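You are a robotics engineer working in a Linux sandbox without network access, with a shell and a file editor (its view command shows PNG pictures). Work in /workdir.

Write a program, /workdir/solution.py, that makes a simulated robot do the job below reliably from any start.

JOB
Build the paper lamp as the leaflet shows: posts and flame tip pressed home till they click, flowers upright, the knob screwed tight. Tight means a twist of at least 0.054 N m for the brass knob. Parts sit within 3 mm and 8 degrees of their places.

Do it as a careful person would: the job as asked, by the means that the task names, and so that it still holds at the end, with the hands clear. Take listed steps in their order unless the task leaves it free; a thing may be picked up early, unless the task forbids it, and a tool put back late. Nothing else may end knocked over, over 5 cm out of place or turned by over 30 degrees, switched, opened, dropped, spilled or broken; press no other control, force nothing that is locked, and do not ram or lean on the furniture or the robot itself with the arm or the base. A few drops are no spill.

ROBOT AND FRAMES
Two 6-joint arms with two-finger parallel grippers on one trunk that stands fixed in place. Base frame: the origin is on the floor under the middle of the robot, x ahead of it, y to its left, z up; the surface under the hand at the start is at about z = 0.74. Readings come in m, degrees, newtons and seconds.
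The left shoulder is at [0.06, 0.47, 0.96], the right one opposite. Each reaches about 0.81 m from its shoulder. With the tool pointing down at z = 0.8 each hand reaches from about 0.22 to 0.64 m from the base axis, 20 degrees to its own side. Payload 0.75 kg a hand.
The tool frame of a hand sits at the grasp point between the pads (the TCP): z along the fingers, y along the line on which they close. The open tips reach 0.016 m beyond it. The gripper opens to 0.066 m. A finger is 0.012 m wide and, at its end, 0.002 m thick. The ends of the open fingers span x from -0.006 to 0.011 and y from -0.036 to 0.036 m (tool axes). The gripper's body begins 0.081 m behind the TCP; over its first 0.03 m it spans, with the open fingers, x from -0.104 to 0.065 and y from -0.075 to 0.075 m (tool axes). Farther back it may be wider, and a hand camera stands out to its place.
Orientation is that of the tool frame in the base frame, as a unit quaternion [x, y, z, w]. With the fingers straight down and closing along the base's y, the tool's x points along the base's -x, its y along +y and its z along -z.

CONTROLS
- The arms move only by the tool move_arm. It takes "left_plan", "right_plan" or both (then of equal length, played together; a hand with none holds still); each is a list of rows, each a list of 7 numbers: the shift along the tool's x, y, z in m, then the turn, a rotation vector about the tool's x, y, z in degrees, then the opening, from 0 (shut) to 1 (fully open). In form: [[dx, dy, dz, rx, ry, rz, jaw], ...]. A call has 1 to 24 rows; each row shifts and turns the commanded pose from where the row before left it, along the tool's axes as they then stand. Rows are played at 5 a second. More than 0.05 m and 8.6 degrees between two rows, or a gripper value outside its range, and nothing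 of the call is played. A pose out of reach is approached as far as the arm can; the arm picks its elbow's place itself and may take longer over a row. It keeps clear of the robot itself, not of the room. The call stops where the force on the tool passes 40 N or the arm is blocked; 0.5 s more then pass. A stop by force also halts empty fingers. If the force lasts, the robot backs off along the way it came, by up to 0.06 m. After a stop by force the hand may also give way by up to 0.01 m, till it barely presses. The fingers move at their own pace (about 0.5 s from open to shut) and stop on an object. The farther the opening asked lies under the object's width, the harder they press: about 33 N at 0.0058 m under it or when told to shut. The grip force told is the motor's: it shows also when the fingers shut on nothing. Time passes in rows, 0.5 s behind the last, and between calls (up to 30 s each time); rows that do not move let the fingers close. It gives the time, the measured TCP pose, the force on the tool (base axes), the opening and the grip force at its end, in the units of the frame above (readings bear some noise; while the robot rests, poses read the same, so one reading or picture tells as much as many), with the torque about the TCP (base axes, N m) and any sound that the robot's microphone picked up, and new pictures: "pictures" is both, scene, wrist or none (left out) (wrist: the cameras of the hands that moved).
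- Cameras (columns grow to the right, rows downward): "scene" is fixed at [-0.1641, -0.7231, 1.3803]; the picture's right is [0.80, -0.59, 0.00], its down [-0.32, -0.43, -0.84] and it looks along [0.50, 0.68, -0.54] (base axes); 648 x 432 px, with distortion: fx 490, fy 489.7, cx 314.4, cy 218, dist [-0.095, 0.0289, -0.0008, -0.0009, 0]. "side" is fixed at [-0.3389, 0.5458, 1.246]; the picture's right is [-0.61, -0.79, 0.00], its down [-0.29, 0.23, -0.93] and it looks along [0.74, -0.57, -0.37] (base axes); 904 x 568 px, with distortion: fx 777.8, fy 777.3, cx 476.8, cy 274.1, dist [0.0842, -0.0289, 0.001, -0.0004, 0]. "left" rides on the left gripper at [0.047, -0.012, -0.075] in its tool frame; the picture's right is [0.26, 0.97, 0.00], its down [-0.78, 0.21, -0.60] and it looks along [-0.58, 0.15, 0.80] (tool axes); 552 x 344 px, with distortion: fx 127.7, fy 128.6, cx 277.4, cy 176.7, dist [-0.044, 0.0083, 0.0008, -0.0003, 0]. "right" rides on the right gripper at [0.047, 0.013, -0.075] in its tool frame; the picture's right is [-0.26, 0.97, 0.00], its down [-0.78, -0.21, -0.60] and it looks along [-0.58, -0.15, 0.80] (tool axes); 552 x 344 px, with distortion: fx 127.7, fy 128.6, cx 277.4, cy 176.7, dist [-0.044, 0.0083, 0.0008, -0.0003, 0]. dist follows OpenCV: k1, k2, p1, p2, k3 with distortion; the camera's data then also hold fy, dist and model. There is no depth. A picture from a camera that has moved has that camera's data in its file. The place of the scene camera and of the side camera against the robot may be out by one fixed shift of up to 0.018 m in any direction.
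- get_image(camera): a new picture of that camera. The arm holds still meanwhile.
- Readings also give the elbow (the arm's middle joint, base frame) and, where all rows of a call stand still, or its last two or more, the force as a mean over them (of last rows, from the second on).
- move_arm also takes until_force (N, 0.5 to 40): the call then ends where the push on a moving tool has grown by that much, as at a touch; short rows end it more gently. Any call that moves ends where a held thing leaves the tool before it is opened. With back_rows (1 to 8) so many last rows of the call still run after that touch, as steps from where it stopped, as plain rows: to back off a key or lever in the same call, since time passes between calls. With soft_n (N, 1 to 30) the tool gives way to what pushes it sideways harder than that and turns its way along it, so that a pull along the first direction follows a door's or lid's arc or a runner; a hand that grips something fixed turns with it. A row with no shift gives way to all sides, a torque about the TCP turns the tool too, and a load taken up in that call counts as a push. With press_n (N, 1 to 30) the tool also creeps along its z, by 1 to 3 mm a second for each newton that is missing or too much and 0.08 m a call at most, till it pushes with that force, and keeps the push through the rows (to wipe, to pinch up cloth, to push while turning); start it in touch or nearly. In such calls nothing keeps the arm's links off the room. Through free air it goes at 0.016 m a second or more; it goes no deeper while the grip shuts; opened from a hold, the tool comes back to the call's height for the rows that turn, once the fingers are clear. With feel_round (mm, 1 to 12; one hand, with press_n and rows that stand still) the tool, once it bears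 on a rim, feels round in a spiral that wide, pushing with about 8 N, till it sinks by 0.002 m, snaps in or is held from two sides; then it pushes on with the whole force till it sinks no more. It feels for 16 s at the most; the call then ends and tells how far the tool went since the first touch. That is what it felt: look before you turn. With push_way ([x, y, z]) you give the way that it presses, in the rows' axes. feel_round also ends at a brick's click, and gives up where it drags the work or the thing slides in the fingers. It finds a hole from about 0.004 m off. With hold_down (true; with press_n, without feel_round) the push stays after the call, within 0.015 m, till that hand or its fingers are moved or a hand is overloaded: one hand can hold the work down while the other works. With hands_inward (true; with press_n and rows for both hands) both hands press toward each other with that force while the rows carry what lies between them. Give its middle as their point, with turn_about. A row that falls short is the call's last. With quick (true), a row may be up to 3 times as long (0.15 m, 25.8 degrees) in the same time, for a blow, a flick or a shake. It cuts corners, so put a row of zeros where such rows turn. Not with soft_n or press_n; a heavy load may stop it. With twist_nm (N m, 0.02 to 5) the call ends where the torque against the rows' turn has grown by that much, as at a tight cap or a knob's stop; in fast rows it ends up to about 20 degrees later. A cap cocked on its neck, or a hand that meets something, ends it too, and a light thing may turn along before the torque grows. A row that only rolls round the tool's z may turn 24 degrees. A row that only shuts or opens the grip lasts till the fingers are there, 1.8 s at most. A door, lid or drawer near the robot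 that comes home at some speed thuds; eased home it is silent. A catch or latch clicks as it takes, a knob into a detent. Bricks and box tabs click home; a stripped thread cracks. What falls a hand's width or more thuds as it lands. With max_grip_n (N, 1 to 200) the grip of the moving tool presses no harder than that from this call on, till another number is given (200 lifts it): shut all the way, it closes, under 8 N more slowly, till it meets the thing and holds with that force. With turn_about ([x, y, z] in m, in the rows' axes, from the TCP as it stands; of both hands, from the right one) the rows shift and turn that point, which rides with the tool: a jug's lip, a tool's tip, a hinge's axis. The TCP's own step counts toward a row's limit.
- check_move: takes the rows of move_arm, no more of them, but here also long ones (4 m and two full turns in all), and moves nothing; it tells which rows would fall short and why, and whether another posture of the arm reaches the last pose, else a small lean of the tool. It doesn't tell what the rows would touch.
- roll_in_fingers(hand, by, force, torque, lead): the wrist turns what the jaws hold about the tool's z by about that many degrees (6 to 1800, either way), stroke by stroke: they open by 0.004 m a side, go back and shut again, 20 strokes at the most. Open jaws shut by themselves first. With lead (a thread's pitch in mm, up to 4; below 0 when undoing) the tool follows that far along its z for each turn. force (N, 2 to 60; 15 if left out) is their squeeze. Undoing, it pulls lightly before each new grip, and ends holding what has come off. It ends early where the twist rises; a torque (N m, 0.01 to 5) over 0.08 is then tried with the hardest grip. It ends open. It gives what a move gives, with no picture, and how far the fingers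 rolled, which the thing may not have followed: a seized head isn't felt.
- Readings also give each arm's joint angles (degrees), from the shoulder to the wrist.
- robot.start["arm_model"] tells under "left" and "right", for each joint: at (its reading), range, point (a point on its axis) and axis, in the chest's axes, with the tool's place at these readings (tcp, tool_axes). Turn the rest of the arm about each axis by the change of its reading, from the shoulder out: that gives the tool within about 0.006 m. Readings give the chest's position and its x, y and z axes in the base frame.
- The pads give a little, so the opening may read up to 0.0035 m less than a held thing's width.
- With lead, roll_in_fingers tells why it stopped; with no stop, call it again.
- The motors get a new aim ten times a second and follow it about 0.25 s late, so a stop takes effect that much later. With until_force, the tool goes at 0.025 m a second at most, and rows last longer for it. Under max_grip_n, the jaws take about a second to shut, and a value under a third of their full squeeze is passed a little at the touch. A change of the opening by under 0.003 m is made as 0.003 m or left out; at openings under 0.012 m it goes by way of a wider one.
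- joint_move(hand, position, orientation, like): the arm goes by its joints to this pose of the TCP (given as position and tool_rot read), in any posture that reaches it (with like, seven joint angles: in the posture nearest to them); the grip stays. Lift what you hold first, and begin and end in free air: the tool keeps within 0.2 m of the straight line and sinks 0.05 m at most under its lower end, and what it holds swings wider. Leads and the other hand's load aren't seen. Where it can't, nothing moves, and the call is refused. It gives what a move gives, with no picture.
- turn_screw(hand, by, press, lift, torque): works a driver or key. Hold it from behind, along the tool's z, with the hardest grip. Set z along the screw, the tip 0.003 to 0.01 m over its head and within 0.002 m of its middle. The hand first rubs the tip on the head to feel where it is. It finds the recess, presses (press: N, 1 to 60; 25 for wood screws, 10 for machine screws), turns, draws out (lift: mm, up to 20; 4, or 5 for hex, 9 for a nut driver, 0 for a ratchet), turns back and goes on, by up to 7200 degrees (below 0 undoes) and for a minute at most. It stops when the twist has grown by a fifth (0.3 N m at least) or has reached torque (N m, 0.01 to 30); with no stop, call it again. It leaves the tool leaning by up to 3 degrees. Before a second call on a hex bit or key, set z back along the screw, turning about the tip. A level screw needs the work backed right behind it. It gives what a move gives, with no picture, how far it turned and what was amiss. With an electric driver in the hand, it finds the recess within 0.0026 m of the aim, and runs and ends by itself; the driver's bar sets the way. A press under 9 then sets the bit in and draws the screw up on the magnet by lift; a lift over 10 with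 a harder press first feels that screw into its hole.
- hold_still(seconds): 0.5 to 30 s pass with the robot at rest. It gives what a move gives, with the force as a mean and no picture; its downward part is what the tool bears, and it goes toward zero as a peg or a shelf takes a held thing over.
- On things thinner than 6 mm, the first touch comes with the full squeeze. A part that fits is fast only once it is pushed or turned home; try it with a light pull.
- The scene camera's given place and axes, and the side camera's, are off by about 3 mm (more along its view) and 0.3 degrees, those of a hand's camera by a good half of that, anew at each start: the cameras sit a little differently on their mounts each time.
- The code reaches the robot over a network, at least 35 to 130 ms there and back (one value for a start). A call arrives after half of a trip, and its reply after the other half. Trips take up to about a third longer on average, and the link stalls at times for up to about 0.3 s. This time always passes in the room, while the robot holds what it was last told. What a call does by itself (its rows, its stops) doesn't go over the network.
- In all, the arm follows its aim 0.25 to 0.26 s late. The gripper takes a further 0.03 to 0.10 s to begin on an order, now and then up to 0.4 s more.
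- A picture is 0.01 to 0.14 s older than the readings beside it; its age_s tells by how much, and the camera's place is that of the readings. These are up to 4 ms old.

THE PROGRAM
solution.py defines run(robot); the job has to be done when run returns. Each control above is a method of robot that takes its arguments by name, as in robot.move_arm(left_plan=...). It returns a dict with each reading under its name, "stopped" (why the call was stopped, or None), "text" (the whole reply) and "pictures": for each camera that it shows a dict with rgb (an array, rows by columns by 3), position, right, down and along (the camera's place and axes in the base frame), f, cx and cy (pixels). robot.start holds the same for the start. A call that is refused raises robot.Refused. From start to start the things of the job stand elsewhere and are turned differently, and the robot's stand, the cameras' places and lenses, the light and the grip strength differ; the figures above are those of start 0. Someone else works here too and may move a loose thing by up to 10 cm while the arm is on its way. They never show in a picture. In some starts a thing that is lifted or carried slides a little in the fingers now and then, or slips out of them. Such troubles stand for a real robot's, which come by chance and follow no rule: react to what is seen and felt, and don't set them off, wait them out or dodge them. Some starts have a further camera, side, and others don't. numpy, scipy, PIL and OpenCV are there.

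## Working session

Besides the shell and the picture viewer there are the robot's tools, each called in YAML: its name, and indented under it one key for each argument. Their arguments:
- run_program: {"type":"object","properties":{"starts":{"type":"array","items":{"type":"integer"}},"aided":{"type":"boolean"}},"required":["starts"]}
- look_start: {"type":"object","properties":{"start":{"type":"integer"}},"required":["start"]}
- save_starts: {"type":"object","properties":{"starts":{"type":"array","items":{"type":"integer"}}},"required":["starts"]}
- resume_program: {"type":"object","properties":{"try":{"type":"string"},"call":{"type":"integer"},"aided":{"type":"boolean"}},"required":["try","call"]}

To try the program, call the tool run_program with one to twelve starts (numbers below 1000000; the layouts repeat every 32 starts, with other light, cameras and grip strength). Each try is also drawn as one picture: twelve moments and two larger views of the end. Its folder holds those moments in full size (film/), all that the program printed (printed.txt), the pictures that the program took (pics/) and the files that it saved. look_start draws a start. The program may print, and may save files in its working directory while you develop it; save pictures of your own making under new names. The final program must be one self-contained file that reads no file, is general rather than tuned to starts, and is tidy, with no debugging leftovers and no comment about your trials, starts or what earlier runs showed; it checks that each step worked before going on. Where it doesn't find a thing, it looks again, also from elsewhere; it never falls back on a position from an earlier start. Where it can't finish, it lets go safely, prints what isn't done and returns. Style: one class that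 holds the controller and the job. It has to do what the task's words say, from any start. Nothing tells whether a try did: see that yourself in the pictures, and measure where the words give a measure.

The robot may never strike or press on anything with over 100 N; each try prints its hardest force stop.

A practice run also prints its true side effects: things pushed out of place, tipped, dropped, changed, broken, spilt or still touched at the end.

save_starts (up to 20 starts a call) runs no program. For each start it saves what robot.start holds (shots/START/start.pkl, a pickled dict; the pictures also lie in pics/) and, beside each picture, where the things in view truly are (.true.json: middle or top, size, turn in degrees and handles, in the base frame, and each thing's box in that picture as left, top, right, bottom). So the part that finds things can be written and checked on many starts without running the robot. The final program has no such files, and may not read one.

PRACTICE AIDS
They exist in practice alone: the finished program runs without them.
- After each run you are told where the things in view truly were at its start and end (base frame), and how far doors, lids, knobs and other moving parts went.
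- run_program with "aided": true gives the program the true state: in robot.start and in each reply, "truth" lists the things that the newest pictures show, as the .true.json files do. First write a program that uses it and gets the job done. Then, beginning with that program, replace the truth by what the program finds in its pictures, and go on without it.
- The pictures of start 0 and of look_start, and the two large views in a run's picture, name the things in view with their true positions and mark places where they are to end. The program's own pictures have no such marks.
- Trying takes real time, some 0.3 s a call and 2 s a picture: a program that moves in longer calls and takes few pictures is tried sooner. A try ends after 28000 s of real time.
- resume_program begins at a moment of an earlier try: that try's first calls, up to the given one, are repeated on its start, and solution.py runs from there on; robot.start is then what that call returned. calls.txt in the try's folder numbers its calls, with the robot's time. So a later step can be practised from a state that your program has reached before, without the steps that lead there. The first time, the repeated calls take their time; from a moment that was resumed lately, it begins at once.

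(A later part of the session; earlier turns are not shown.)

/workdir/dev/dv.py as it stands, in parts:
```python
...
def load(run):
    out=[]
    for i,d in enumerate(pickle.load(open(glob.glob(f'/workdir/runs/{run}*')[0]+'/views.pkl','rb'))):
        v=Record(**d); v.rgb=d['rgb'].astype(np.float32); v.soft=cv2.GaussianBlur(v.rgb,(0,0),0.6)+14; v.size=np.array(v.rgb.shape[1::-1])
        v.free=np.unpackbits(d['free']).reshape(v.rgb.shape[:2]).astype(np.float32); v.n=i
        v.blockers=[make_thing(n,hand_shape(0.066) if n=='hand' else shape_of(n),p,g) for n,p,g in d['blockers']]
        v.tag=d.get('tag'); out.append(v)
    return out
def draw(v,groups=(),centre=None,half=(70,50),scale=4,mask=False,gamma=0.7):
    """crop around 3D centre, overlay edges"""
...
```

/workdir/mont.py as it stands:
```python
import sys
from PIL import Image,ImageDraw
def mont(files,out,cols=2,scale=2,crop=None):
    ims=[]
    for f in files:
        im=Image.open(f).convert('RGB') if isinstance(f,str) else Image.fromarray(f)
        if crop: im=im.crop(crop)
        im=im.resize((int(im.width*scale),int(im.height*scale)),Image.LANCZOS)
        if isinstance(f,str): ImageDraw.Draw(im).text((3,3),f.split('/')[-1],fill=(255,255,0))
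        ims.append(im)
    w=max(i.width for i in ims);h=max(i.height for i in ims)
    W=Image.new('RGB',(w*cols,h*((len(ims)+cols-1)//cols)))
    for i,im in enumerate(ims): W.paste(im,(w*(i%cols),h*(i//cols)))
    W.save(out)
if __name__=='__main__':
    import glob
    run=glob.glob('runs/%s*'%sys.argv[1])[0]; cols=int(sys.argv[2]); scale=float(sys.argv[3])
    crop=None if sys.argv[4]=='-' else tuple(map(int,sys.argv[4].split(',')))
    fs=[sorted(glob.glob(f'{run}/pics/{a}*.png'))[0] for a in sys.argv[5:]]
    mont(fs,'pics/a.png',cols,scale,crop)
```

```bash
cd /workdir && cat src/60_arm.py src/70_see.py
```

```text
class Stuck(Exception):
    """A step cannot be done from here."""


class LampBuilder:
    """The controller of both arms and the job. All poses are in the board's frame."""

    def __init__(self, robot):
        self.robot, self.reply, self.random = robot, robot.start, np.random.default_rng(0)
        self.left, self.right = self.arms = [self.make_arm(side) for side in ("left", "right")]
        self.take_readings(robot.start)
        for arm in self.arms:
            self.lose_command(arm)
        self.board, self.things = make_thing("board", BOARD, np.eye(4)), []

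    def other(self, arm):
        return self.left if arm is self.right else self.right

    # Calibration: from the motors' readings to the true poses of the camera and the fingers.

    def make_arm(self, side):
        start = self.robot.start
        read = pose(start[side + "_position"], Rotation.from_quat(start[side + "_tool_rot"]).as_matrix())
        mount = inverse(read) @ make_view(start["pictures"][side]).pose
        spread = np.r_[rad([1.5, 1, 1, 3, 2, 1]), [0.003] * 3, rad([0.5] * 3), 0.03, 0.03, 0.005]
        return Record(side=side, mount=mount, eye=mount.copy(), errors=np.zeros(15), covariance=np.diag(spread ** 2),
                      anchor=None, grey=np.full(3, 128.0), masks={}, jaw=1.0, held=None, grip=None)

    @staticmethod
    def model_camera(arm, q):
        tool = chain(arm.side, q + arm.errors[:6])[0]
        return shifted(tool @ pose(arm.errors[6:9], turn(arm.errors[9:12])) @ arm.mount, arm.errors[12:])

    def model_slope(self, arm, q):
        """How the camera moves with each error: joint offsets, the tool's offset, the robot's place."""
        tool, camera = chain(arm.side, q + arm.errors[:6])[0], self.model_camera(arm, q)
        axes, lever = tool[:3, :3], camera[:3, 3] - arm.errors[12:] - tool[:3, 3]
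        slope = np.zeros((6, 15))
        slope[:, :6] = jacobian(arm.side, q + arm.errors[:6], tool[:3, 3] + lever)
        slope[:3, 6:9], slope[:3, 9:12], slope[3:, 9:12] = axes, np.cross(axes.T, lever).T, axes
        slope[:3, 12:] = np.eye(3)
        return slope

    def camera_at(self, arm, q):
        """The model's camera pose, corrected by the last sighting as far as that was near."""
        camera = self.model_camera(arm, q)
        if arm.anchor is None:
            return camera
        return twisted(camera, arm.anchor[1] * np.exp(-(norm(q - arm.anchor[0]) / 0.5) ** 2))

    def tool(self, arm, q=None):
        return self.camera_at(arm, arm.q if q is None else q) @ inverse(arm.eye)

    def solve(self, arm, tool):
        """The joint readings at which the fingers truly have this pose, or None."""
        ideal = tool @ arm.eye @ inverse(pose(arm.errors[6:9], turn(arm.errors[9:12])) @ arm.mount)
        ideal = shifted(ideal, -arm.errors[12:])
        for _ in range(2):
            q = joints_for(arm.side, ideal)
            if q is None:
                return None
            q = q - arm.errors[:6]
            if not ((q > JOINT_LOW) & (q < JOINT_HIGH)).all():
                return None
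            if arm.anchor is None or norm(q - arm.anchor[0]) > 1:
                break
            ideal = twisted(ideal, twist_between(self.tool(arm, q), tool))
        return q

    def learn(self, arm, fit):
        """Adds a true camera pose to the arm's calibration."""
        q, noise = arm.q.copy(), np.linalg.inv(fit.information + np.eye(6))
        slope, miss = self.model_slope(arm, q), twist_between(self.model_camera(arm, q), fit.pose)
        gain = arm.covariance @ slope.T @ np.linalg.inv(slope @ arm.covariance @ slope.T + MODEL_SCATTER + noise)
        arm.errors = arm.errors + gain @ miss
        arm.covariance = arm.covariance - gain @ slope @ arm.covariance + np.eye(15) * 4e-9
        miss = twist_between(self.model_camera(arm, q), fit.pose)
        arm.anchor = (q, MODEL_SCATTER @ np.linalg.solve(MODEL_SCATTER + noise, miss))

    def take_readings(self, reply):
        self.reply = reply
        for arm in self.arms:
            read = pose(reply[arm.side + "_position"], Rotation.from_quat(reply[arm.side + "_tool_rot"]).as_matrix())
            arm.q = joints_near(arm.side, rad(np.delete(reply[arm.side + "_joint angles"], 2)), read, (1e4, 1e3))
            arm.width, arm.squeeze = reply[arm.side + "_width"], reply[arm.side + "_finger_force"]
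            self.carry_along(arm)

    def carry_along(self, arm):
        if arm.held is not None:
            arm.held.pose = self.tool(arm) @ arm.grip

    # Motion: joint paths with the friction's dead band added, sent as rows.

    @staticmethod
    def lose_command(arm):
        """The robot has set the commanded pose itself: it lies somewhere near the readings."""
        arm.aim = arm.q + dead_band(arm.side, arm.q)[0]
        slope = jacobian(arm.side, arm.q, SHOULDER[arm.side])
        arm.doubt = slope @ slope.T * rad(1.0) ** 2 + np.eye(6) * 1e-5

    @staticmethod
    def track_command(arm, way, moved):
        """Corrects the commanded pose as it is kept here, from where a free move came to rest."""
        middle, half = dead_band(arm.side, arm.q)
        miss = arm.q + middle + way * moved * half - arm.aim
        slope = np.linalg.pinv(jacobian(arm.side, arm.q, SHOULDER[arm.side]))
        at_tool = np.linalg.pinv(jacobian(arm.side, arm.q))
        noise = at_tool @ MODEL_SCATTER @ at_tool.T + np.diag(np.where(moved, rad(0.06), 3 * half) ** 2)
        arm.doubt = arm.doubt + np.diag([3e-8] * 3 + [1e-7] * 3)
        if miss @ np.linalg.solve(slope @ arm.doubt @ slope.T + noise, miss) > 40:
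            arm.doubt = arm.doubt + np.diag([4e-6] * 3 + [2e-5] * 3)
        gain = arm.doubt @ slope.T @ np.linalg.inv(slope @ arm.doubt @ slope.T + noise)
        arm.aim, arm.doubt = arm.aim + slope @ gain @ miss, arm.doubt - gain @ slope @ arm.doubt

    def send(self, arm, aims, opening=None, **options):
        """Plays commanded joint angles, at least a row for each; False where the robot stopped early."""
        arm.jaw = arm.jaw if opening is None else float(np.clip(opening / FULL_OPENING, 0, 1))
        rows, last, path = [], chain(arm.side, arm.aim)[0], []
        for begin, end in zip([arm.aim, *aims], aims):
            rates = np.array([jacobian(arm.side, q) @ (end - begin) for q in np.linspace(begin, end, 4)])
            count = int(max(norm(rates[:, :3], axis=1).max() / 0.044, deg(norm(rates[:, 3:], axis=1).max()) / 7.6)) + 1
            for q in np.linspace(begin, end, count + 1)[1:]:
                here = chain(arm.side, q)[0]
                step, last = twist_between(np.eye(4), inverse(last) @ here), here
                rows.append([*map(float, step[:3]), *map(float, deg(step[3:])), arm.jaw])
                path.append(q)
        for first in range(0, len(rows), 24):
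            self.take_readings(self.robot.move_arm(**{arm.side + "_plan": rows[first:first + 24]}, **options))
            arm.aim = path[first:first + 24][-1]
            if self.reply["stopped"]:
                self.lose_command(arm)
                return False
        return True

    def follow(self, arm, path, opening=None, push=None, free=True, **options):
        """Moves through joint readings, leading each joint by its friction; push adds a force (N) at the TCP."""
        aims, last, way, travel = [], arm.q, np.zeros(6), np.zeros(6)
        for q in path:
            moving = np.abs(q - last) > rad(0.05)
            travel = np.where(moving, np.where(np.sign(q - last) == way, travel, 0) + np.abs(q - last), travel)
            way, last = np.where(moving, np.sign(q - last), way), np.where(moving, q, last)
            middle, half = dead_band(arm.side, q)
            aims.append(q + middle + way * half)
            if push is not None:
                aims[-1] += jacobian(arm.side, q)[:3].T @ push / STIFFNESS
        done = self.send(arm, aims, opening, **options)
        if done and free and push is None:
            self.track_command(arm, way, travel > rad(0.3))
        return done

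    def line(self, arm, goal, step=0.02, start=None):
        """Joint readings along the straight line to a tool pose."""
        start = self.tool(arm) if start is None else start
        twist = twist_between(start, goal)
        count = int(max(norm(twist[:3]), norm(twist[3:]) * 0.2) / step) + 1
        path = [self.solve(arm, twisted(start, twist * k / count)) for k in range(1, count + 1)]
        if any(q is None for q in path):
            raise Stuck("a pose is out of reach")
        return path

    def glide(self, arm, goal, step=0.02, **options):
        return self.follow(arm, self.line(arm, goal, step), **options)

    def settle(self, arm, goal, tolerance=0.001, tries=4, point=(0, 0, 0)):
        """Moves until the readings put a point of the tool frame within the tolerance of its goal."""
        for _ in range(tries):
            if norm(apply(self.tool(arm), point) - apply(goal, point)) < tolerance:
                return
            self.glide(arm, goal)

    def set_opening(self, arm, opening, **options):
        self.send(arm, [arm.aim], opening, **options)

    # Keeping clear of things.

    def spheres(self, arm, q, opening):
        tool, origins = self.tool(arm, q), chain(arm.side, q + arm.errors[:6])[2] + arm.errors[12:]
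        local = hand_spheres(round(opening, 3))
        if arm.held is not None:
            points = arm.held.shape.points[::max(1, len(arm.held.shape.points) // 60)]
            local = np.vstack([local, np.c_[apply(arm.grip, points), np.zeros(len(points))]])
        forearm = np.c_[np.linspace(origins[2], origins[3], 7), np.full(7, 0.04)]
        return np.vstack([np.c_[apply(tool, local[:, :3]), local[:, 3]], forearm])

    def clearance(self, arm, path, opening=None, ignore=(), alone=False):
        """For each joint reading of a path, the gap between the arm with its load and all else."""
        opening = max(arm.width, arm.jaw * FULL_OPENING) if opening is None else opening
        balls = np.array([self.spheres(arm, q, opening) for q in path])
        gaps = distance(ROOM, balls[..., :3])
        for thing in (self.board, *self.things):
            if thing.pose is not None and not any(thing is skipped for skipped in (arm.held, *ignore)):
                gaps = np.minimum(gaps, distance(thing.shape, apply(inverse(thing.pose), balls[..., :3])))
        if not alone:
            other = self.other(arm)
            theirs = self.spheres(other, other.q, other.width)
            apart = cdist(balls[..., :3].reshape(-1, 3), theirs[:, :3]) - theirs[:, 3]
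            gaps = np.minimum(gaps, apart.min(1).reshape(gaps.shape))
        return (gaps - balls[..., 3]).min(1)

    @staticmethod
    def comfort(q):
        """How far, in degrees, a posture is from a straight elbow, a straight wrist and the joints' ends."""
        return deg(min(q[2] - rad(25), q[4] - rad(12), *(JOINT_HIGH - q), *(q - JOINT_LOW)[[0, 1, 3, 5]]))

    def travel(self, arm, goal, margin=0.02):
        """Goes to joint readings by the shortest found way that keeps clear of things."""
        ends = np.array([self.tool(arm, q)[:3, 3] for q in (arm.q, goal)])
        end_gaps = self.clearance(arm, [arm.q, goal])

        def passable(begin, end):
            path = np.linspace(begin, end, int(np.abs(end - begin) @ [0.6, 0.6, 0.5, 0.2, 0.25, 0.15] / 0.025) + 2)
            away = cdist([self.tool(arm, q)[:3, 3] for q in path], ends)
            need = np.minimum(margin, (np.minimum(0.7 * end_gaps, end_gaps - 0.002) + 0.15 * away).min(1))
            return all((self.clearance(arm, path[k::3]) > need[k::3]).all() for k in range(min(3, len(path))))

        for attempt in range(120):
            vias = [arm.q.copy(), goal.copy()]
            for via in vias:
                via[1] -= min(attempt * 0.07, 0.6) * self.random.uniform(0.5, 1)
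                via += self.random.normal(size=6) * np.clip(attempt - 8, 0, 40) * 0.008
            stops = [arm.q, *(np.clip(vias, JOINT_LOW, JOINT_HIGH) if attempt else []), goal]
            if all(passable(*pair) for pair in zip(stops, stops[1:])):
                ease = goal + (stops[-2] - goal) * min(0.5, rad(2) / max(np.abs(stops[-2] - goal).max(), 1e-9))
                if not self.follow(arm, [*stops[1:-1], ease, goal]):
                    raise Stuck("the %s arm was stopped on its way: %s" % (arm.side, self.reply["stopped"]))
                return
        raise Stuck("there is no free way for the %s arm" % arm.side)

    def park(self, arm):
        q = joints_for(arm.side, tool_pose([0.24, -0.42 * MIRROR[arm.side], 1.06]))
        if np.abs(q - arm.q).max() > rad(5):
            self.travel(arm, q)

    # Looking.

    def snap(self, arm):
        """A picture of the hand's camera, with the pose that the calibration gives it."""
        view = make_view(self.robot.get_image(camera=arm.side)["pictures"][arm.side])
        arm.q = joints_near(arm.side, arm.q, view.pose @ inverse(arm.mount), (1e4, 1e4))
        opening, other = round(arm.width, 3), self.other(arm)
        if opening not in arm.masks:
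            arm.masks[opening] = past_fingers(view, arm.eye, opening)
        view.free, view.pose, view.grey, view.opening = arm.masks[opening], self.camera_at(arm, arm.q), arm.grey, arm.width
        view.blockers = [self.board, make_thing("hand", hand_shape(other.width), self.tool(other), 0.002)]
        return view

    def look(self, arm):
        """A picture whose pose is put right on the mat's grid, which also calibrates the arm."""
        view = self.snap(arm)
        marks, slope = grid_marks(view), self.model_slope(arm, arm.q)
        if arm.anchor is None:
            fit = self.search_grid(arm, view, marks, 11)
        else:
            weight = np.linalg.inv(slope @ arm.covariance @ slope.T + 2 * MODEL_SCATTER)
            fit = fit_grid(marks, view.pose, (view.pose, weight))
            if fit.share < 0.6:
                fit = max(fit, self.search_grid(arm, view, marks, 3), key=lambda each: each.hits)
        view.sure = fit.hits > 150 and fit.share > 0.55
        if view.sure:
            self.learn(arm, fit)
            view.pose = self.camera_at(arm, arm.q)
            cells = np.floor((fit.points[:, :2] - MAT_MIDDLE) / GRID)
            cells, counts = np.unique(cells, axis=0, return_counts=True)
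            middles = (cells[counts > 3] + 0.5) * GRID + MAT_MIDDLE
            if len(middles) > 15:
                middles = project(view, np.c_[middles, np.full(len(middles), MAT_Z)])
                view.grey = arm.grey = np.median(sample(view.soft, middles), axis=0)
        self.carry_along(arm)
        view.blockers += [copy_at(thing, thing.pose) for thing in self.things if thing.pose is not None]
        return view

    def search_grid(self, arm, view, marks, span):
        """Finds the grid from far off; at first sight the board's outline tells which cell is which."""
        fits = [fit_grid(marks, guess) for guess in grid_guesses(marks, view.pose, self.tool(arm)[:3, 3], span)]
        fit = max(fits, key=lambda each: each.hits, default=Record(hits=0, share=0.0))
        if arm.anchor is None and fit.hits:
            cells = GRID * np.array([(i, j, 0) for i in range(-3, 4) for j in range(-3, 4)])
            likeness = board_likeness(Record(**{**vars(view), "pose": fit.pose}), cells)
            fit = fit_grid(marks, shifted(fit.pose, cells[likeness.argmax()]))
        return fit

    def viewpoint(self, arm, point, span, shun=(), margin=0.025):
        """Joint readings from which the hand's camera sees a point from this far, unlike the cameras to shun."""
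        sight, found = unit(np.array([-0.26, -0.06 * MIRROR[arm.side], 1.0])), []
        for azimuth, tilt in itertools.product(range(-120, 121, 20), range(-20, 61, 15)):
            axes = tool_pose(point, azimuth, tilt)
            q = self.solve(arm, shifted(axes, -axes[:3, :3] @ (arm.eye[:3, 3] + span * sight)))
            if q is not None and self.comfort(q) > 3:
                way = axes[:3, :3] @ sight
                alike = sum(max(0.0, 1 - norm(way - unit(point - view.pose[:3, 3])) / 0.6) for view in shun)
                found.append((2 * way[2] + 2 * alike + 0.15 * norm(q - arm.q) - 0.01 * min(self.comfort(q), 25), q))
        for _, q in sorted(found, key=lambda each: each[0]):
            eye = self.camera_at(arm, q)[:3, 3]
            tall = [thing for thing in self.things if thing.pose is not None and thing is not arm.held
                    and distance(thing.shape, apply(inverse(thing.pose), point)) > 0.004]
            if self.clearance(arm, [q])[0] > margin and not any(
                    hidden(t.shape, apply(inverse(t.pose), eye), apply(inverse(t.pose), [point]), 0.003)[0] for t in tall):
                return q
        return None

    def inspect(self, arm, point, span, shun=()):
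        """A view of a point from about this far, or None where the arm cannot get one."""
        for farther in (1.0, 1.25, 1.6):
            q = self.viewpoint(arm, np.asarray(point, float), span * farther, shun)
            if q is not None:
                self.travel(arm, q)
                return self.look(arm)
        return None

    def find_board(self):
        """Places the board roughly, from the first pictures of all cameras."""
        shifts = np.array([(-x, -y, 0) for x in np.arange(0.3, 0.7, 0.02) for y in np.arange(-0.3, 0.3, 0.02)])
        likeness = 0.0
        for name, picture in self.robot.start["pictures"].items():
            view = make_view(picture)
            if name in MIRROR:
                view.free = past_fingers(view, getattr(self, name).eye, FULL_OPENING)
            likeness = likeness + board_likeness(view, shifts)
        for arm in self.arms:
            arm.errors[12:] = shifts[likeness.argmax()]

    def calibrate(self, arm, points):
        """Looks over the arm's side of the board; the views also show where the camera sits on the hand."""
        views = []
        for point in points:
            view = self.inspect(arm, [*point, MAT_Z], 0.23 if views else 0.27, views[-1:])
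            views += [view] if view and view.sure else []
        if len(views) < 2:
            raise Stuck("the %s hand's camera does not find the craft board" % arm.side)
        own = [Record(**{**vars(view), "pose": arm.eye, "free": np.ones_like(view.free), "blockers": []})
               for view in views]
        fit = fit_edges(own, [make_thing("fingers", finger_edges(arm.width), np.eye(4))], leeway(0.002, 0, 0))
        if fit.quality > 0.5:
            arm.eye, arm.masks = inverse(fit.pose) @ arm.eye, {}
        return views
```

```bash
cd /workdir && cat dev/hooks.py dev/e4.py dev/dv.py; ls runs shots start0/pics
```

```text
import pickle,time,sys,traceback
np.set_printoptions(precision=2,suppress=True,linewidth=200,floatmode='fixed',sign=' ')
def mmdeg(t): return np.r_[t[:3]*1000,deg(t[3:])]
_LOG=open('log.txt','w'); VIEWS=[]; J=[None]
def say(*a):
    print('[%6.1f #%d]'%(J[0].reply.get('time_s',0) if J[0] else 0,CALLS[0]),*a,file=_LOG,flush=True)
CALLS=[0]
class Spy:
    def __init__(s,r): s.r=r; s.start=r.start; s.Refused=r.Refused; s.truth=r.start.get('truth')
    def __getattr__(s,n):
        f=getattr(s.r,n)
        def g(**k):
            CALLS[0]+=1; out=f(**k)
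            if out.get('truth'): s.truth=out['truth']
            known=('time_s','left_','right_','chest','left joints allow','right joints allow')
            extra=[l for l in out['text'].split('\n') if not l.startswith(known)] if n!='get_image' else []
            if out.get('stopped') or extra: say('   !!',n,out.get('stopped'),extra)
            return out
        return g
def pack(v): return dict(rgb=v.rgb.astype(np.uint8),pose=v.pose,focal=v.focal,centre=v.centre,lens=v.lens,free=np.packbits(v.free>0.99),grey=v.grey,opening=v.opening,sure=v.sure,
    blockers=[(b.name,b.pose,b.grow) for b in v.blockers])
_look=LampBuilder.look
def look(s,arm):
    cam=s.camera_at(arm,arm.q); v=_look(s,arm); v.n=len(VIEWS)
    VIEWS.append(dict(pack(v),side=arm.side,eye=arm.eye,call=CALLS[0],truth=s.robot.truth,held=arm.held and arm.held.name,grip=arm.grip))
    say('   look',v.n,arm.side,'sure' if v.sure else 'UNSURE',mmdeg(twist_between(cam,v.pose))); return v
LampBuilder.look=look
def guarded(fn):
    def run(robot):
        j=J[0]=LampBuilder(Spy(robot))
        try: fn(j)
        except Exception: say(traceback.format_exc()); print(traceback.format_exc()[-300:])
        pickle.dump(VIEWS,open('views.pkl','wb'))
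    return run
def truth(j,name): return [t for t in j.robot.truth if t['name']==name]
@guarded
def run(j):
    B=np.r_[truth(j,'lamp base')[0]['centre'][:2],0]; T0=list(j.robot.truth); VIEWS_B=B
    j.find_board()
    j.things=[make_thing('base',BASE,pose([0,0,MAT_Z]))]+[make_thing('pane%d'%k,PANE,pose([0.015,0.135+0.048*k,0.75])) for k in range(4)]
    j.things+=[make_thing('post%d'%k,POST,pose([-0.125+0.048*k,-0.1115,0.766],turn(X*np.pi/2))) for k in range(4)]
    j.park(j.left)
    j.calibrate(j.right,[(-0.07,-0.1),(-0.06,-0.3),(-0.03,-0.4),(-0.02,-0.15),(-0.1,0.0)]); say('eye',j.right.eye[:3,3]*1e3,j.right.errors[12:]*1e3+B*1e3)
    j.park(j.right)
    j.calibrate(j.left,[(-0.1,0.15),(-0.1,0.33),(0.0,0.36),(-0.1,0.2),(-0.1,0.03)]); say('eye',j.left.eye[:3,3]*1e3,j.left.errors[12:]*1e3+B*1e3)
    P={n:np.array([t for t in T0 if t['name']==n][0]['centre'])-B for n in('battery candle','flame tip','brass knob','lattice lid')}
    j.things.append(make_thing('candle',CANDLE,pose(P['battery candle']-Z*0.025)))
    P['socket']=np.array([-0.05,-0.05,0.77]);P['ring']=np.array([0,0,0.777]);P['foot']=np.array([-0.077,-0.115,0.77]);P['dowel']=np.array([-0.077,-0.26,0.77]);P['pane']=np.array([0,0.18,0.88])
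    last=j.left
    for n,p in sorted(P.items(),key=lambda a:-a[1][1]):
        arm=min(j.arms,key=lambda a:norm(p+B-SHOULDER[a.side]))
        if arm is not last: j.park(last); last=arm
        vs=[]
        for k in range(3):
            v=j.inspect(arm,p,0.13,vs)
            if v: vs.append(v); VIEWS[-1]['tag']=n; say(n,norm(v.pose[:3,3]-p),deg(arm.q))
    for v in VIEWS: v['B']=B
    j.park(last)
import pickle,numpy as np,sys,glob,json,time
sys.path.insert(0,'/workdir/dev');sys.path.insert(0,'/workdir')
from core import *
import core
from mont import mont
np.set_printoptions(precision=2,suppress=True,linewidth=200,floatmode='fixed',sign=' ')
def mmdeg(t): return np.r_[t[:3]*1000,deg(t[3:])]
def shape_of(n):
    n=n.rstrip('0123456789 ').split()[-1].upper()
    return getattr(core,n,None)
def load(run):
    out=[]
    for i,d in enumerate(pickle.load(open(glob.glob(f'/workdir/runs/{run}*')[0]+'/views.pkl','rb'))):
        v=Record(**d); v.rgb=d['rgb'].astype(np.float32); v.soft=cv2.GaussianBlur(v.rgb,(0,0),0.6)+14; v.size=np.array(v.rgb.shape[1::-1])
        v.free=np.unpackbits(d['free']).reshape(v.rgb.shape[:2]).astype(np.float32); v.n=i
        v.blockers=[make_thing(n,hand_shape(0.066) if n=='hand' else shape_of(n),p,g) for n,p,g in d['blockers']]
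        v.tag=d.get('tag'); out.append(v)
    return out
def draw(v,groups=(),centre=None,half=(70,50),scale=4,mask=False,gamma=0.7):
    """crop around 3D centre, overlay edges"""
    c=v.size/2 if centre is None else project(v,np.array(centre,float)); 
    if centre is None: half=(v.size[0]//2,v.size[1]//2)
    o=np.round(c-half).astype(int)
    M=np.array([[scale,0,(0.5-o[0])*scale-.5],[0,scale,(0.5-o[1])*scale-.5]],float)
    src=255*(v.rgb/255)**gamma
    if mask: src=src*(0.6+0.4*v.free[...,None])+(1-v.free[...,None])*[0,0,60]
    im=cv2.warpAffine(src,M,(int(2*half[0]*scale),int(2*half[1]*scale)),flags=cv2.INTER_CUBIC).clip(0,255).astype(np.uint8)
    for g,col in zip(groups,[(255,0,0),(0,255,0),(0,255,255),(255,0,255)]*5):
        P=visible_edges(v,g)[0] if isinstance(g,list) else g
        for p in project(v,P)@M[:,:2].T+M[:,2]: cv2.circle(im,tuple(np.round(p).astype(int)),1 if scale>=4 else 0,col,-1)
    cv2.putText(im,str(v.n),(3,14),0,0.5,(255,255,0))
    return im
runs:
003_start2
004_start2
005_start14
005_start19
006_start14
006_start15
006_start2
006_start7
007_start2
008_start2
009_start1
009_start12
009_start9
010_start0
010_start9
011_start1
011_start12
011_start13
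011_start16
011_start19
011_start4

shots:
0
1
10
11
12
13
14
15
16
17
18
19
2
3
4
5
6
7
8
9

start0/pics:
000_left.json
000_left.png
000_right.json
000_right.png
000_scene.json
000_scene.png
000_side.json
000_side.png
```

View /workdir/start0/pics/000_side.png

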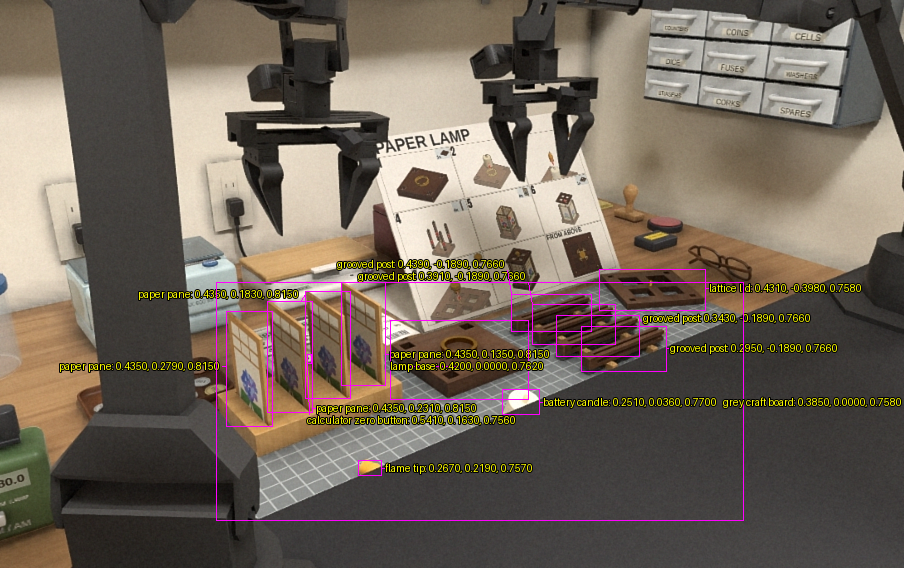

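```bash
cd /workdir && grep -c look runs/011*/log.txt; grep -h -E 'UNSURE|Trace|Error|Stuck|!!' runs/011*/log.txt | cut -c1-200 | head -30; grep -h eye runs/011*/log.txt; cat mont.py; ls; python3 - <<'E'
import json
for t in json.load(open('shots/0/pics/000_scene.true.json')) if True else []:
    print(t)
E
```

```text
runs/011_start1/log.txt:37
runs/011_start12/log.txt:37
runs/011_start13/log.txt:37
runs/011_start16/log.txt:37
runs/011_start19/log.txt:37
runs/011_start4/log.txt:37
[  18.2 #11] eye [ 48.24  12.94 -77.47] [-6.40  3.32  0.92]
[  37.0 #22] eye [ 48.89 -10.55 -77.02] [ 6.49  1.73  0.06]
[  17.7 #11] eye [ 46.27  14.02 -73.05] [-0.46 -2.36 -0.70]
[  36.9 #22] eye [ 47.87 -10.98 -77.04] [ 2.79  2.21  0.57]
[  19.6 #11] eye [ 50.70  13.53 -79.18] [13.35 -4.17 -1.56]
[  38.4 #22] eye [ 45.70 -11.17 -75.22] [-8.79 -1.57  1.47]
[  14.1 #11] eye [ 48.53  12.35 -73.74] [ 7.09  2.44 -0.27]
[  33.2 #22] eye [ 49.61 -12.40 -78.52] [ 1.10  1.73  1.04]
[  16.7 #11] eye [ 47.52  11.76 -77.24] [-7.64  3.64 -0.02]
[  37.8 #22] eye [ 46.87 -11.38 -75.12] [ 3.33 -2.51 -0.06]
[  17.4 #11] eye [ 48.83  12.38 -74.20] [-3.03  3.07  1.23]
[  36.0 #22] eye [ 51.36 -13.80 -80.43] [-4.20  1.15 -0.59]
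import sys
from PIL import Image,ImageDraw
def mont(files,out,cols=2,scale=2,crop=None):
    ims=[]
    for f in files:
        im=Image.open(f).convert('RGB') if isinstance(f,str) else Image.fromarray(f)
        if crop: im=im.crop(crop)
        im=im.resize((int(im.width*scale),int(im.height*scale)),Image.LANCZOS)
        if isinstance(f,str): ImageDraw.Draw(im).text((3,3),f.split('/')[-1],fill=(255,255,0))
        ims.append(im)
    w=max(i.width for i in ims);h=max(i.height for i in ims)
    W=Image.new('RGB',(w*cols,h*((len(ims)+cols-1)//cols)))
    for i,im in enumerate(ims): W.paste(im,(w*(i%cols),h*(i//cols)))
    W.save(out)
if __name__=='__main__':
    import glob
    run=glob.glob('runs/%s*'%sys.argv[1])[0]; cols=int(sys.argv[2]); scale=float(sys.argv[3])
    crop=None if sys.argv[4]=='-' else tuple(map(int,sys.argv[4].split(',')))
    fs=[sorted(glob.glob(f'{run}/pics/{a}*.png'))[0] for a in sys.argv[5:]]
    mont(fs,'pics/a.png',cols,scale,crop)
build.py
dev
mont.py
old
pics
runs
shots
solution.py
src
start0
summ.py
time_s
things
```

```bash
cd /workdir && python3 - <<'E'
import json
for t in json.load(open('shots/0/pics/000_side.true.json'))['things']:
    print(t)
E
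cat > dev/t26.py <<'E'
from dv import *
import sys
tag=sys.argv[1]; key={'knob':'brass knob','flame':'flame tip','candle':'battery candle','lid':'lattice lid'}.get(tag,tag)
ims=[]
for run in ['011_start4','011_start19','011_start1','011_start12','011_start13','011_start16']:
    V=load(run); B=V[0].B
    for v in V:
        if v.tag==key:
            t=[t for t in v.truth if t['name']==key]
            if not t: continue
            ims.append(draw(v,[],np.array(t[0]['centre'])-B,(30,26),4))
mont(ims,'/workdir/pics/a.png',6,1)
E
cd dev && python3 t26.py knob
```

```text
{'name': 'battery candle', 'centre': [0.251, 0.036, 0.77], 'size': [0.038, 0.038, 0.05], 'yaw': -8.0, 'tilt': 20, 'foot_top_z': [0.739, 0.8], 'box': [502, 389, 539, 414]}
{'name': 'paper pane', 'centre': [0.435, 0.135, 0.815], 'size': [0.09, 0.004, 0.13], 'yaw': 0.0, 'tilt': 0, 'foot_top_z': [0.75, 0.88], 'box': [341, 282, 385, 385]}
{'name': 'paper pane', 'centre': [0.435, 0.183, 0.815], 'size': [0.09, 0.004, 0.13], 'yaw': 0.0, 'tilt': 0, 'foot_top_z': [0.75, 0.88], 'box': [305, 291, 350, 398]}
{'name': 'paper pane', 'centre': [0.435, 0.231, 0.815], 'size': [0.09, 0.004, 0.13], 'yaw': 0.0, 'tilt': 0, 'foot_top_z': [0.75, 0.88], 'box': [267, 301, 312, 412]}
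{'name': 'paper pane', 'centre': [0.435, 0.279, 0.815], 'size': [0.09, 0.004, 0.13], 'yaw': 0.0, 'tilt': 0, 'foot_top_z': [0.75, 0.88], 'box': [226, 311, 272, 426]}
{'name': 'lattice lid', 'centre': [0.431, -0.398, 0.758], 'size': [0.128, 0.128, 0.02], 'yaw': 153.0, 'tilt': 0, 'foot_top_z': [0.748, 0.768], 'box': [599, 269, 705, 310]}
{'name': 'flame tip', 'centre': [0.267, 0.219, 0.757], 'size': [0.018, 0.018, 0.035], 'yaw': 14.0, 'tilt': 86, 'foot_top_z': [0.747, 0.767], 'box': [358, 460, 381, 475]}
{'name': 'grooved post', 'centre': [0.295, -0.189, 0.766], 'size': [0.016, 0.016, 0.155], 'yaw': -151.0, 'tilt': 90, 'foot_top_z': [0.758, 0.774], 'box': [581, 326, 666, 371]}
{'name': 'grooved post', 'centre': [0.343, -0.189, 0.766], 'size': [0.016, 0.016, 0.155], 'yaw': -151.0, 'tilt': 90, 'foot_top_z': [0.758, 0.774], 'box': [556, 315, 639, 356]}
{'name': 'grooved post', 'centre': [0.391, -0.189, 0.766], 'size': [0.016, 0.016, 0.155], 'yaw': -151.0, 'tilt': 90, 'foot_top_z': [0.758, 0.774], 'box': [532, 304, 615, 344]}
{'name': 'grooved post', 'centre': [0.439, -0.189, 0.766], 'size': [0.016, 0.016, 0.155], 'yaw': -151.0, 'tilt': 90, 'foot_top_z': [0.758, 0.774], 'box': [511, 294, 591, 331]}
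{'name': 'brass knob', 'centre': [0.395, 0.351, 0.759], 'size': [0.028, 0.028, 0.022], 'yaw': 153.0, 'tilt': 0, 'foot_top_z': [0.748, 0.77]}
{'name': 'lamp base', 'centre': [0.42, 0.0, 0.762], 'size': [0.132, 0.132, 0.029], 'yaw': -90.0, 'tilt': 0, 'foot_top_z': [0.748, 0.777], 'box': [390, 320, 528, 399]}
{'name': 'grey craft board', 'centre': [0.385, 0.0, 0.758], 'size': [0.88, 0.24, 0.036], 'yaw': -90.0, 'tilt': 0, 'foot_top_z': [0.74, 0.776], 'box': [216, 282, 743, 520]}
{'name': 'calculator clear button', 'centre': [0.541, 0.19, 0.756], 'handles': [[0.541, 0.19, 0.757]], 'moves': 'slides', 'axis': [0.0, 0.0, -1.0], 'now': -0.0, 'shut_open': [0.0, 0.002]}
{'name': 'calculator zero button', 'centre': [0.541, 0.163, 0.756], 'handles': [[0.541, 0.163, 0.757]], 'moves': 'slides', 'axis': [0.0, 0.0, -1.0], 'now': -0.0, 'shut_open': [0.0, 0.002], 'box': [307, 354, 311, 363]}
```

View /workdir/pics/a.png

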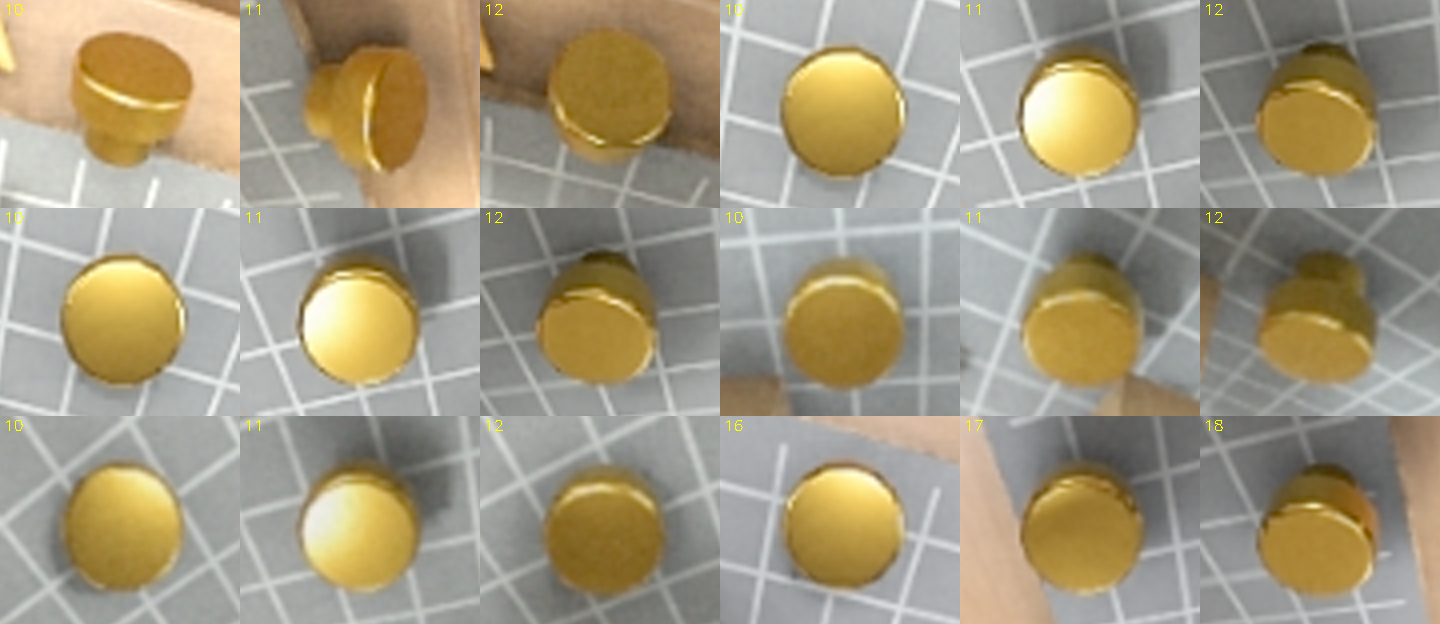

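```bash
cd /workdir/dev && python3 t26.py flame && cp ../pics/a.png ../pics/b.png && python3 t26.py candle && cd .. && python3 - <<'E'
import json,glob,collections
c=collections.Counter()
for s in range(20):
    seen={}
    for f in glob.glob(f'shots/{s}/pics/*.true.json'):
        for t in json.load(open(f))['things']:
            seen[(t['name'],tuple(t['centre']))]=t
    B=[k[1] for k in seen if k[0]=='lamp base'][0]
    out=[]
    for (n,cen),t in sorted(seen.items()):
        if n=='paper pane': c[(t['yaw'],t['tilt'])]+=1
        if n in('battery candle','flame tip','brass knob','lattice lid'): out.append('%s(%4d,%4d,%3d t%2d y%4d)'%(n.split()[1][:3] if n!='flame tip' else 'fla',round((cen[0]-B[0])*1000),round((cen[1]-B[1])*1000),round(cen[2]*1000),t['tilt'],t['yaw']))
    print('%2d'%s,B[:2],*out)
print(c)
E
```

```text
 0 (0.42, 0.0) can(-169,  36,770 t20 y  -8) kno( -25, 351,759 t 0 y 153) fla(-153, 219,757 t86 y  14) lid(  11,-398,758 t 0 y 153)
 1 (0.57, -0.1) can(-121, 213,773 t 0 y 136) kno(-146, 354,759 t 0 y-125) fla(-174, -49,749 t86 y 162) lid( -62,-378,758 t 0 y -44)
 2 (0.47, 0.05) can(-125, -48,773 t 0 y-124) kno(-168, 173,751 t 0 y  45) fla(-132,  17,757 t86 y -55) lid( -83,-363,758 t 0 y  14)
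 3 (0.47, -0.05) can(-169, -49,770 t20 y 165) kno( -66, 208,759 t 0 y-106) fla(-147, 253,757 t85 y 121) lid(  -6,-366,758 t 0 y  71)
 4 (0.47, -0.15) can(-100,  61,773 t 0 y  82) kno(-165, 327,752 t65 y  45) fla(-176, 285,749 t86 y 146) lid( -27,-435,758 t 0 y  73)
 5 (0.47, -0.1) can(-146, 123,773 t 0 y 165) kno( -91, 248,759 t 0 y -45) fla(-148, 336,757 t83 y-139) lid( -82,-434,758 t 0 y-116)
 6 (0.57, -0.1) can(-141, 136,773 t 0 y  14) kno(-137, 229,759 t 0 y-108) fla( -60, 287,757 t86 y  49) lid(  -7,-433,758 t 0 y -95)
 7 (0.47, 0.0) can(-107, -31,773 t 0 y -81) kno(-154, 248,759 t 0 y-168) fla( -86, 212,757 t86 y  47) lid(  24,-421,758 t 0 y  78)
 8 (0.47, -0.1) can( -79, 133,773 t 0 y-105) kno(-168, 320,751 t 0 y-104) fla(-147, -52,757 t85 y 127) lid( -92,-371,758 t 0 y  62)
 9 (0.57, 0.05) can(-171,  -8,769 t18 y  95) kno(-167, 170,751 t 0 y-145) fla(  16, 105,757 t86 y -15) lid( -90,-398,758 t 0 y -92)
10 (0.57, -0.1) can(-176, 208,769 t14 y-147) kno(-117, 322,759 t 0 y-174) fla( -76, 229,757 t86 y  71) lid(   1,-432,758 t 0 y -38)
11 (0.47, -0.05) can(-148, 121,773 t 0 y-134) kno(   8, 346,759 t 0 y-137) fla(-116,  -4,757 t86 y-137) lid( -49,-448,757 t 5 y-108)
12 (0.52, -0.1) can(-169, 113,770 t20 y  90) kno( -60, 320,759 t 0 y-131) fla(-100, 268,757 t86 y  61) lid( -26,-434,758 t 0 y 132)
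13 (0.52, 0.05) can(-119, -53,773 t 0 y -60) kno( -82, 356,759 t 0 y -46) fla( -99,  35,757 t86 y -50) lid( -38,-418,758 t 0 y -64)
14 (0.42, 0.0) can(-110,  79,773 t 0 y  41) kno(-103,   0,759 t 0 y 122) fla( -81, 252,757 t86 y -89) lid(   9,-436,758 t 0 y   9)
15 (0.47, -0.1) can(-154, -36,773 t 0 y-136) kno( -64, 100,759 t 0 y 117) fla(-145,  74,757 t86 y -88) lid(   4,-422,758 t 0 y  67)
16 (0.42, 0.05) can(-169, -54,769 t19 y 154) kno(-136,  78,759 t 0 y-105) fla(-110, 224,757 t85 y -34) lid(  -9,-441,758 t 6 y 172)
17 (0.52, -0.05) can(-172,  25,769 t16 y -63) kno( -99,  97,759 t 0 y-150) fla( -74, 355,757 t86 y 132) lid( -49,-411,758 t 0 y 133)
18 (0.47, -0.05) can(-119,  44,773 t 0 y -14) kno( -75, 263,759 t 0 y-124) fla(-173,  43,748 t106 y-141) lid(   8,-399,758 t 0 y -14)
19 (0.42, -0.1) can(-136, 219,773 t 0 y-171) kno(-107, 348,759 t 0 y 162) fla(  -2, 345,757 t86 y  54) lid( -62,-433,758 t 0 y 151)
Counter({(0.0, 0): 80})
```

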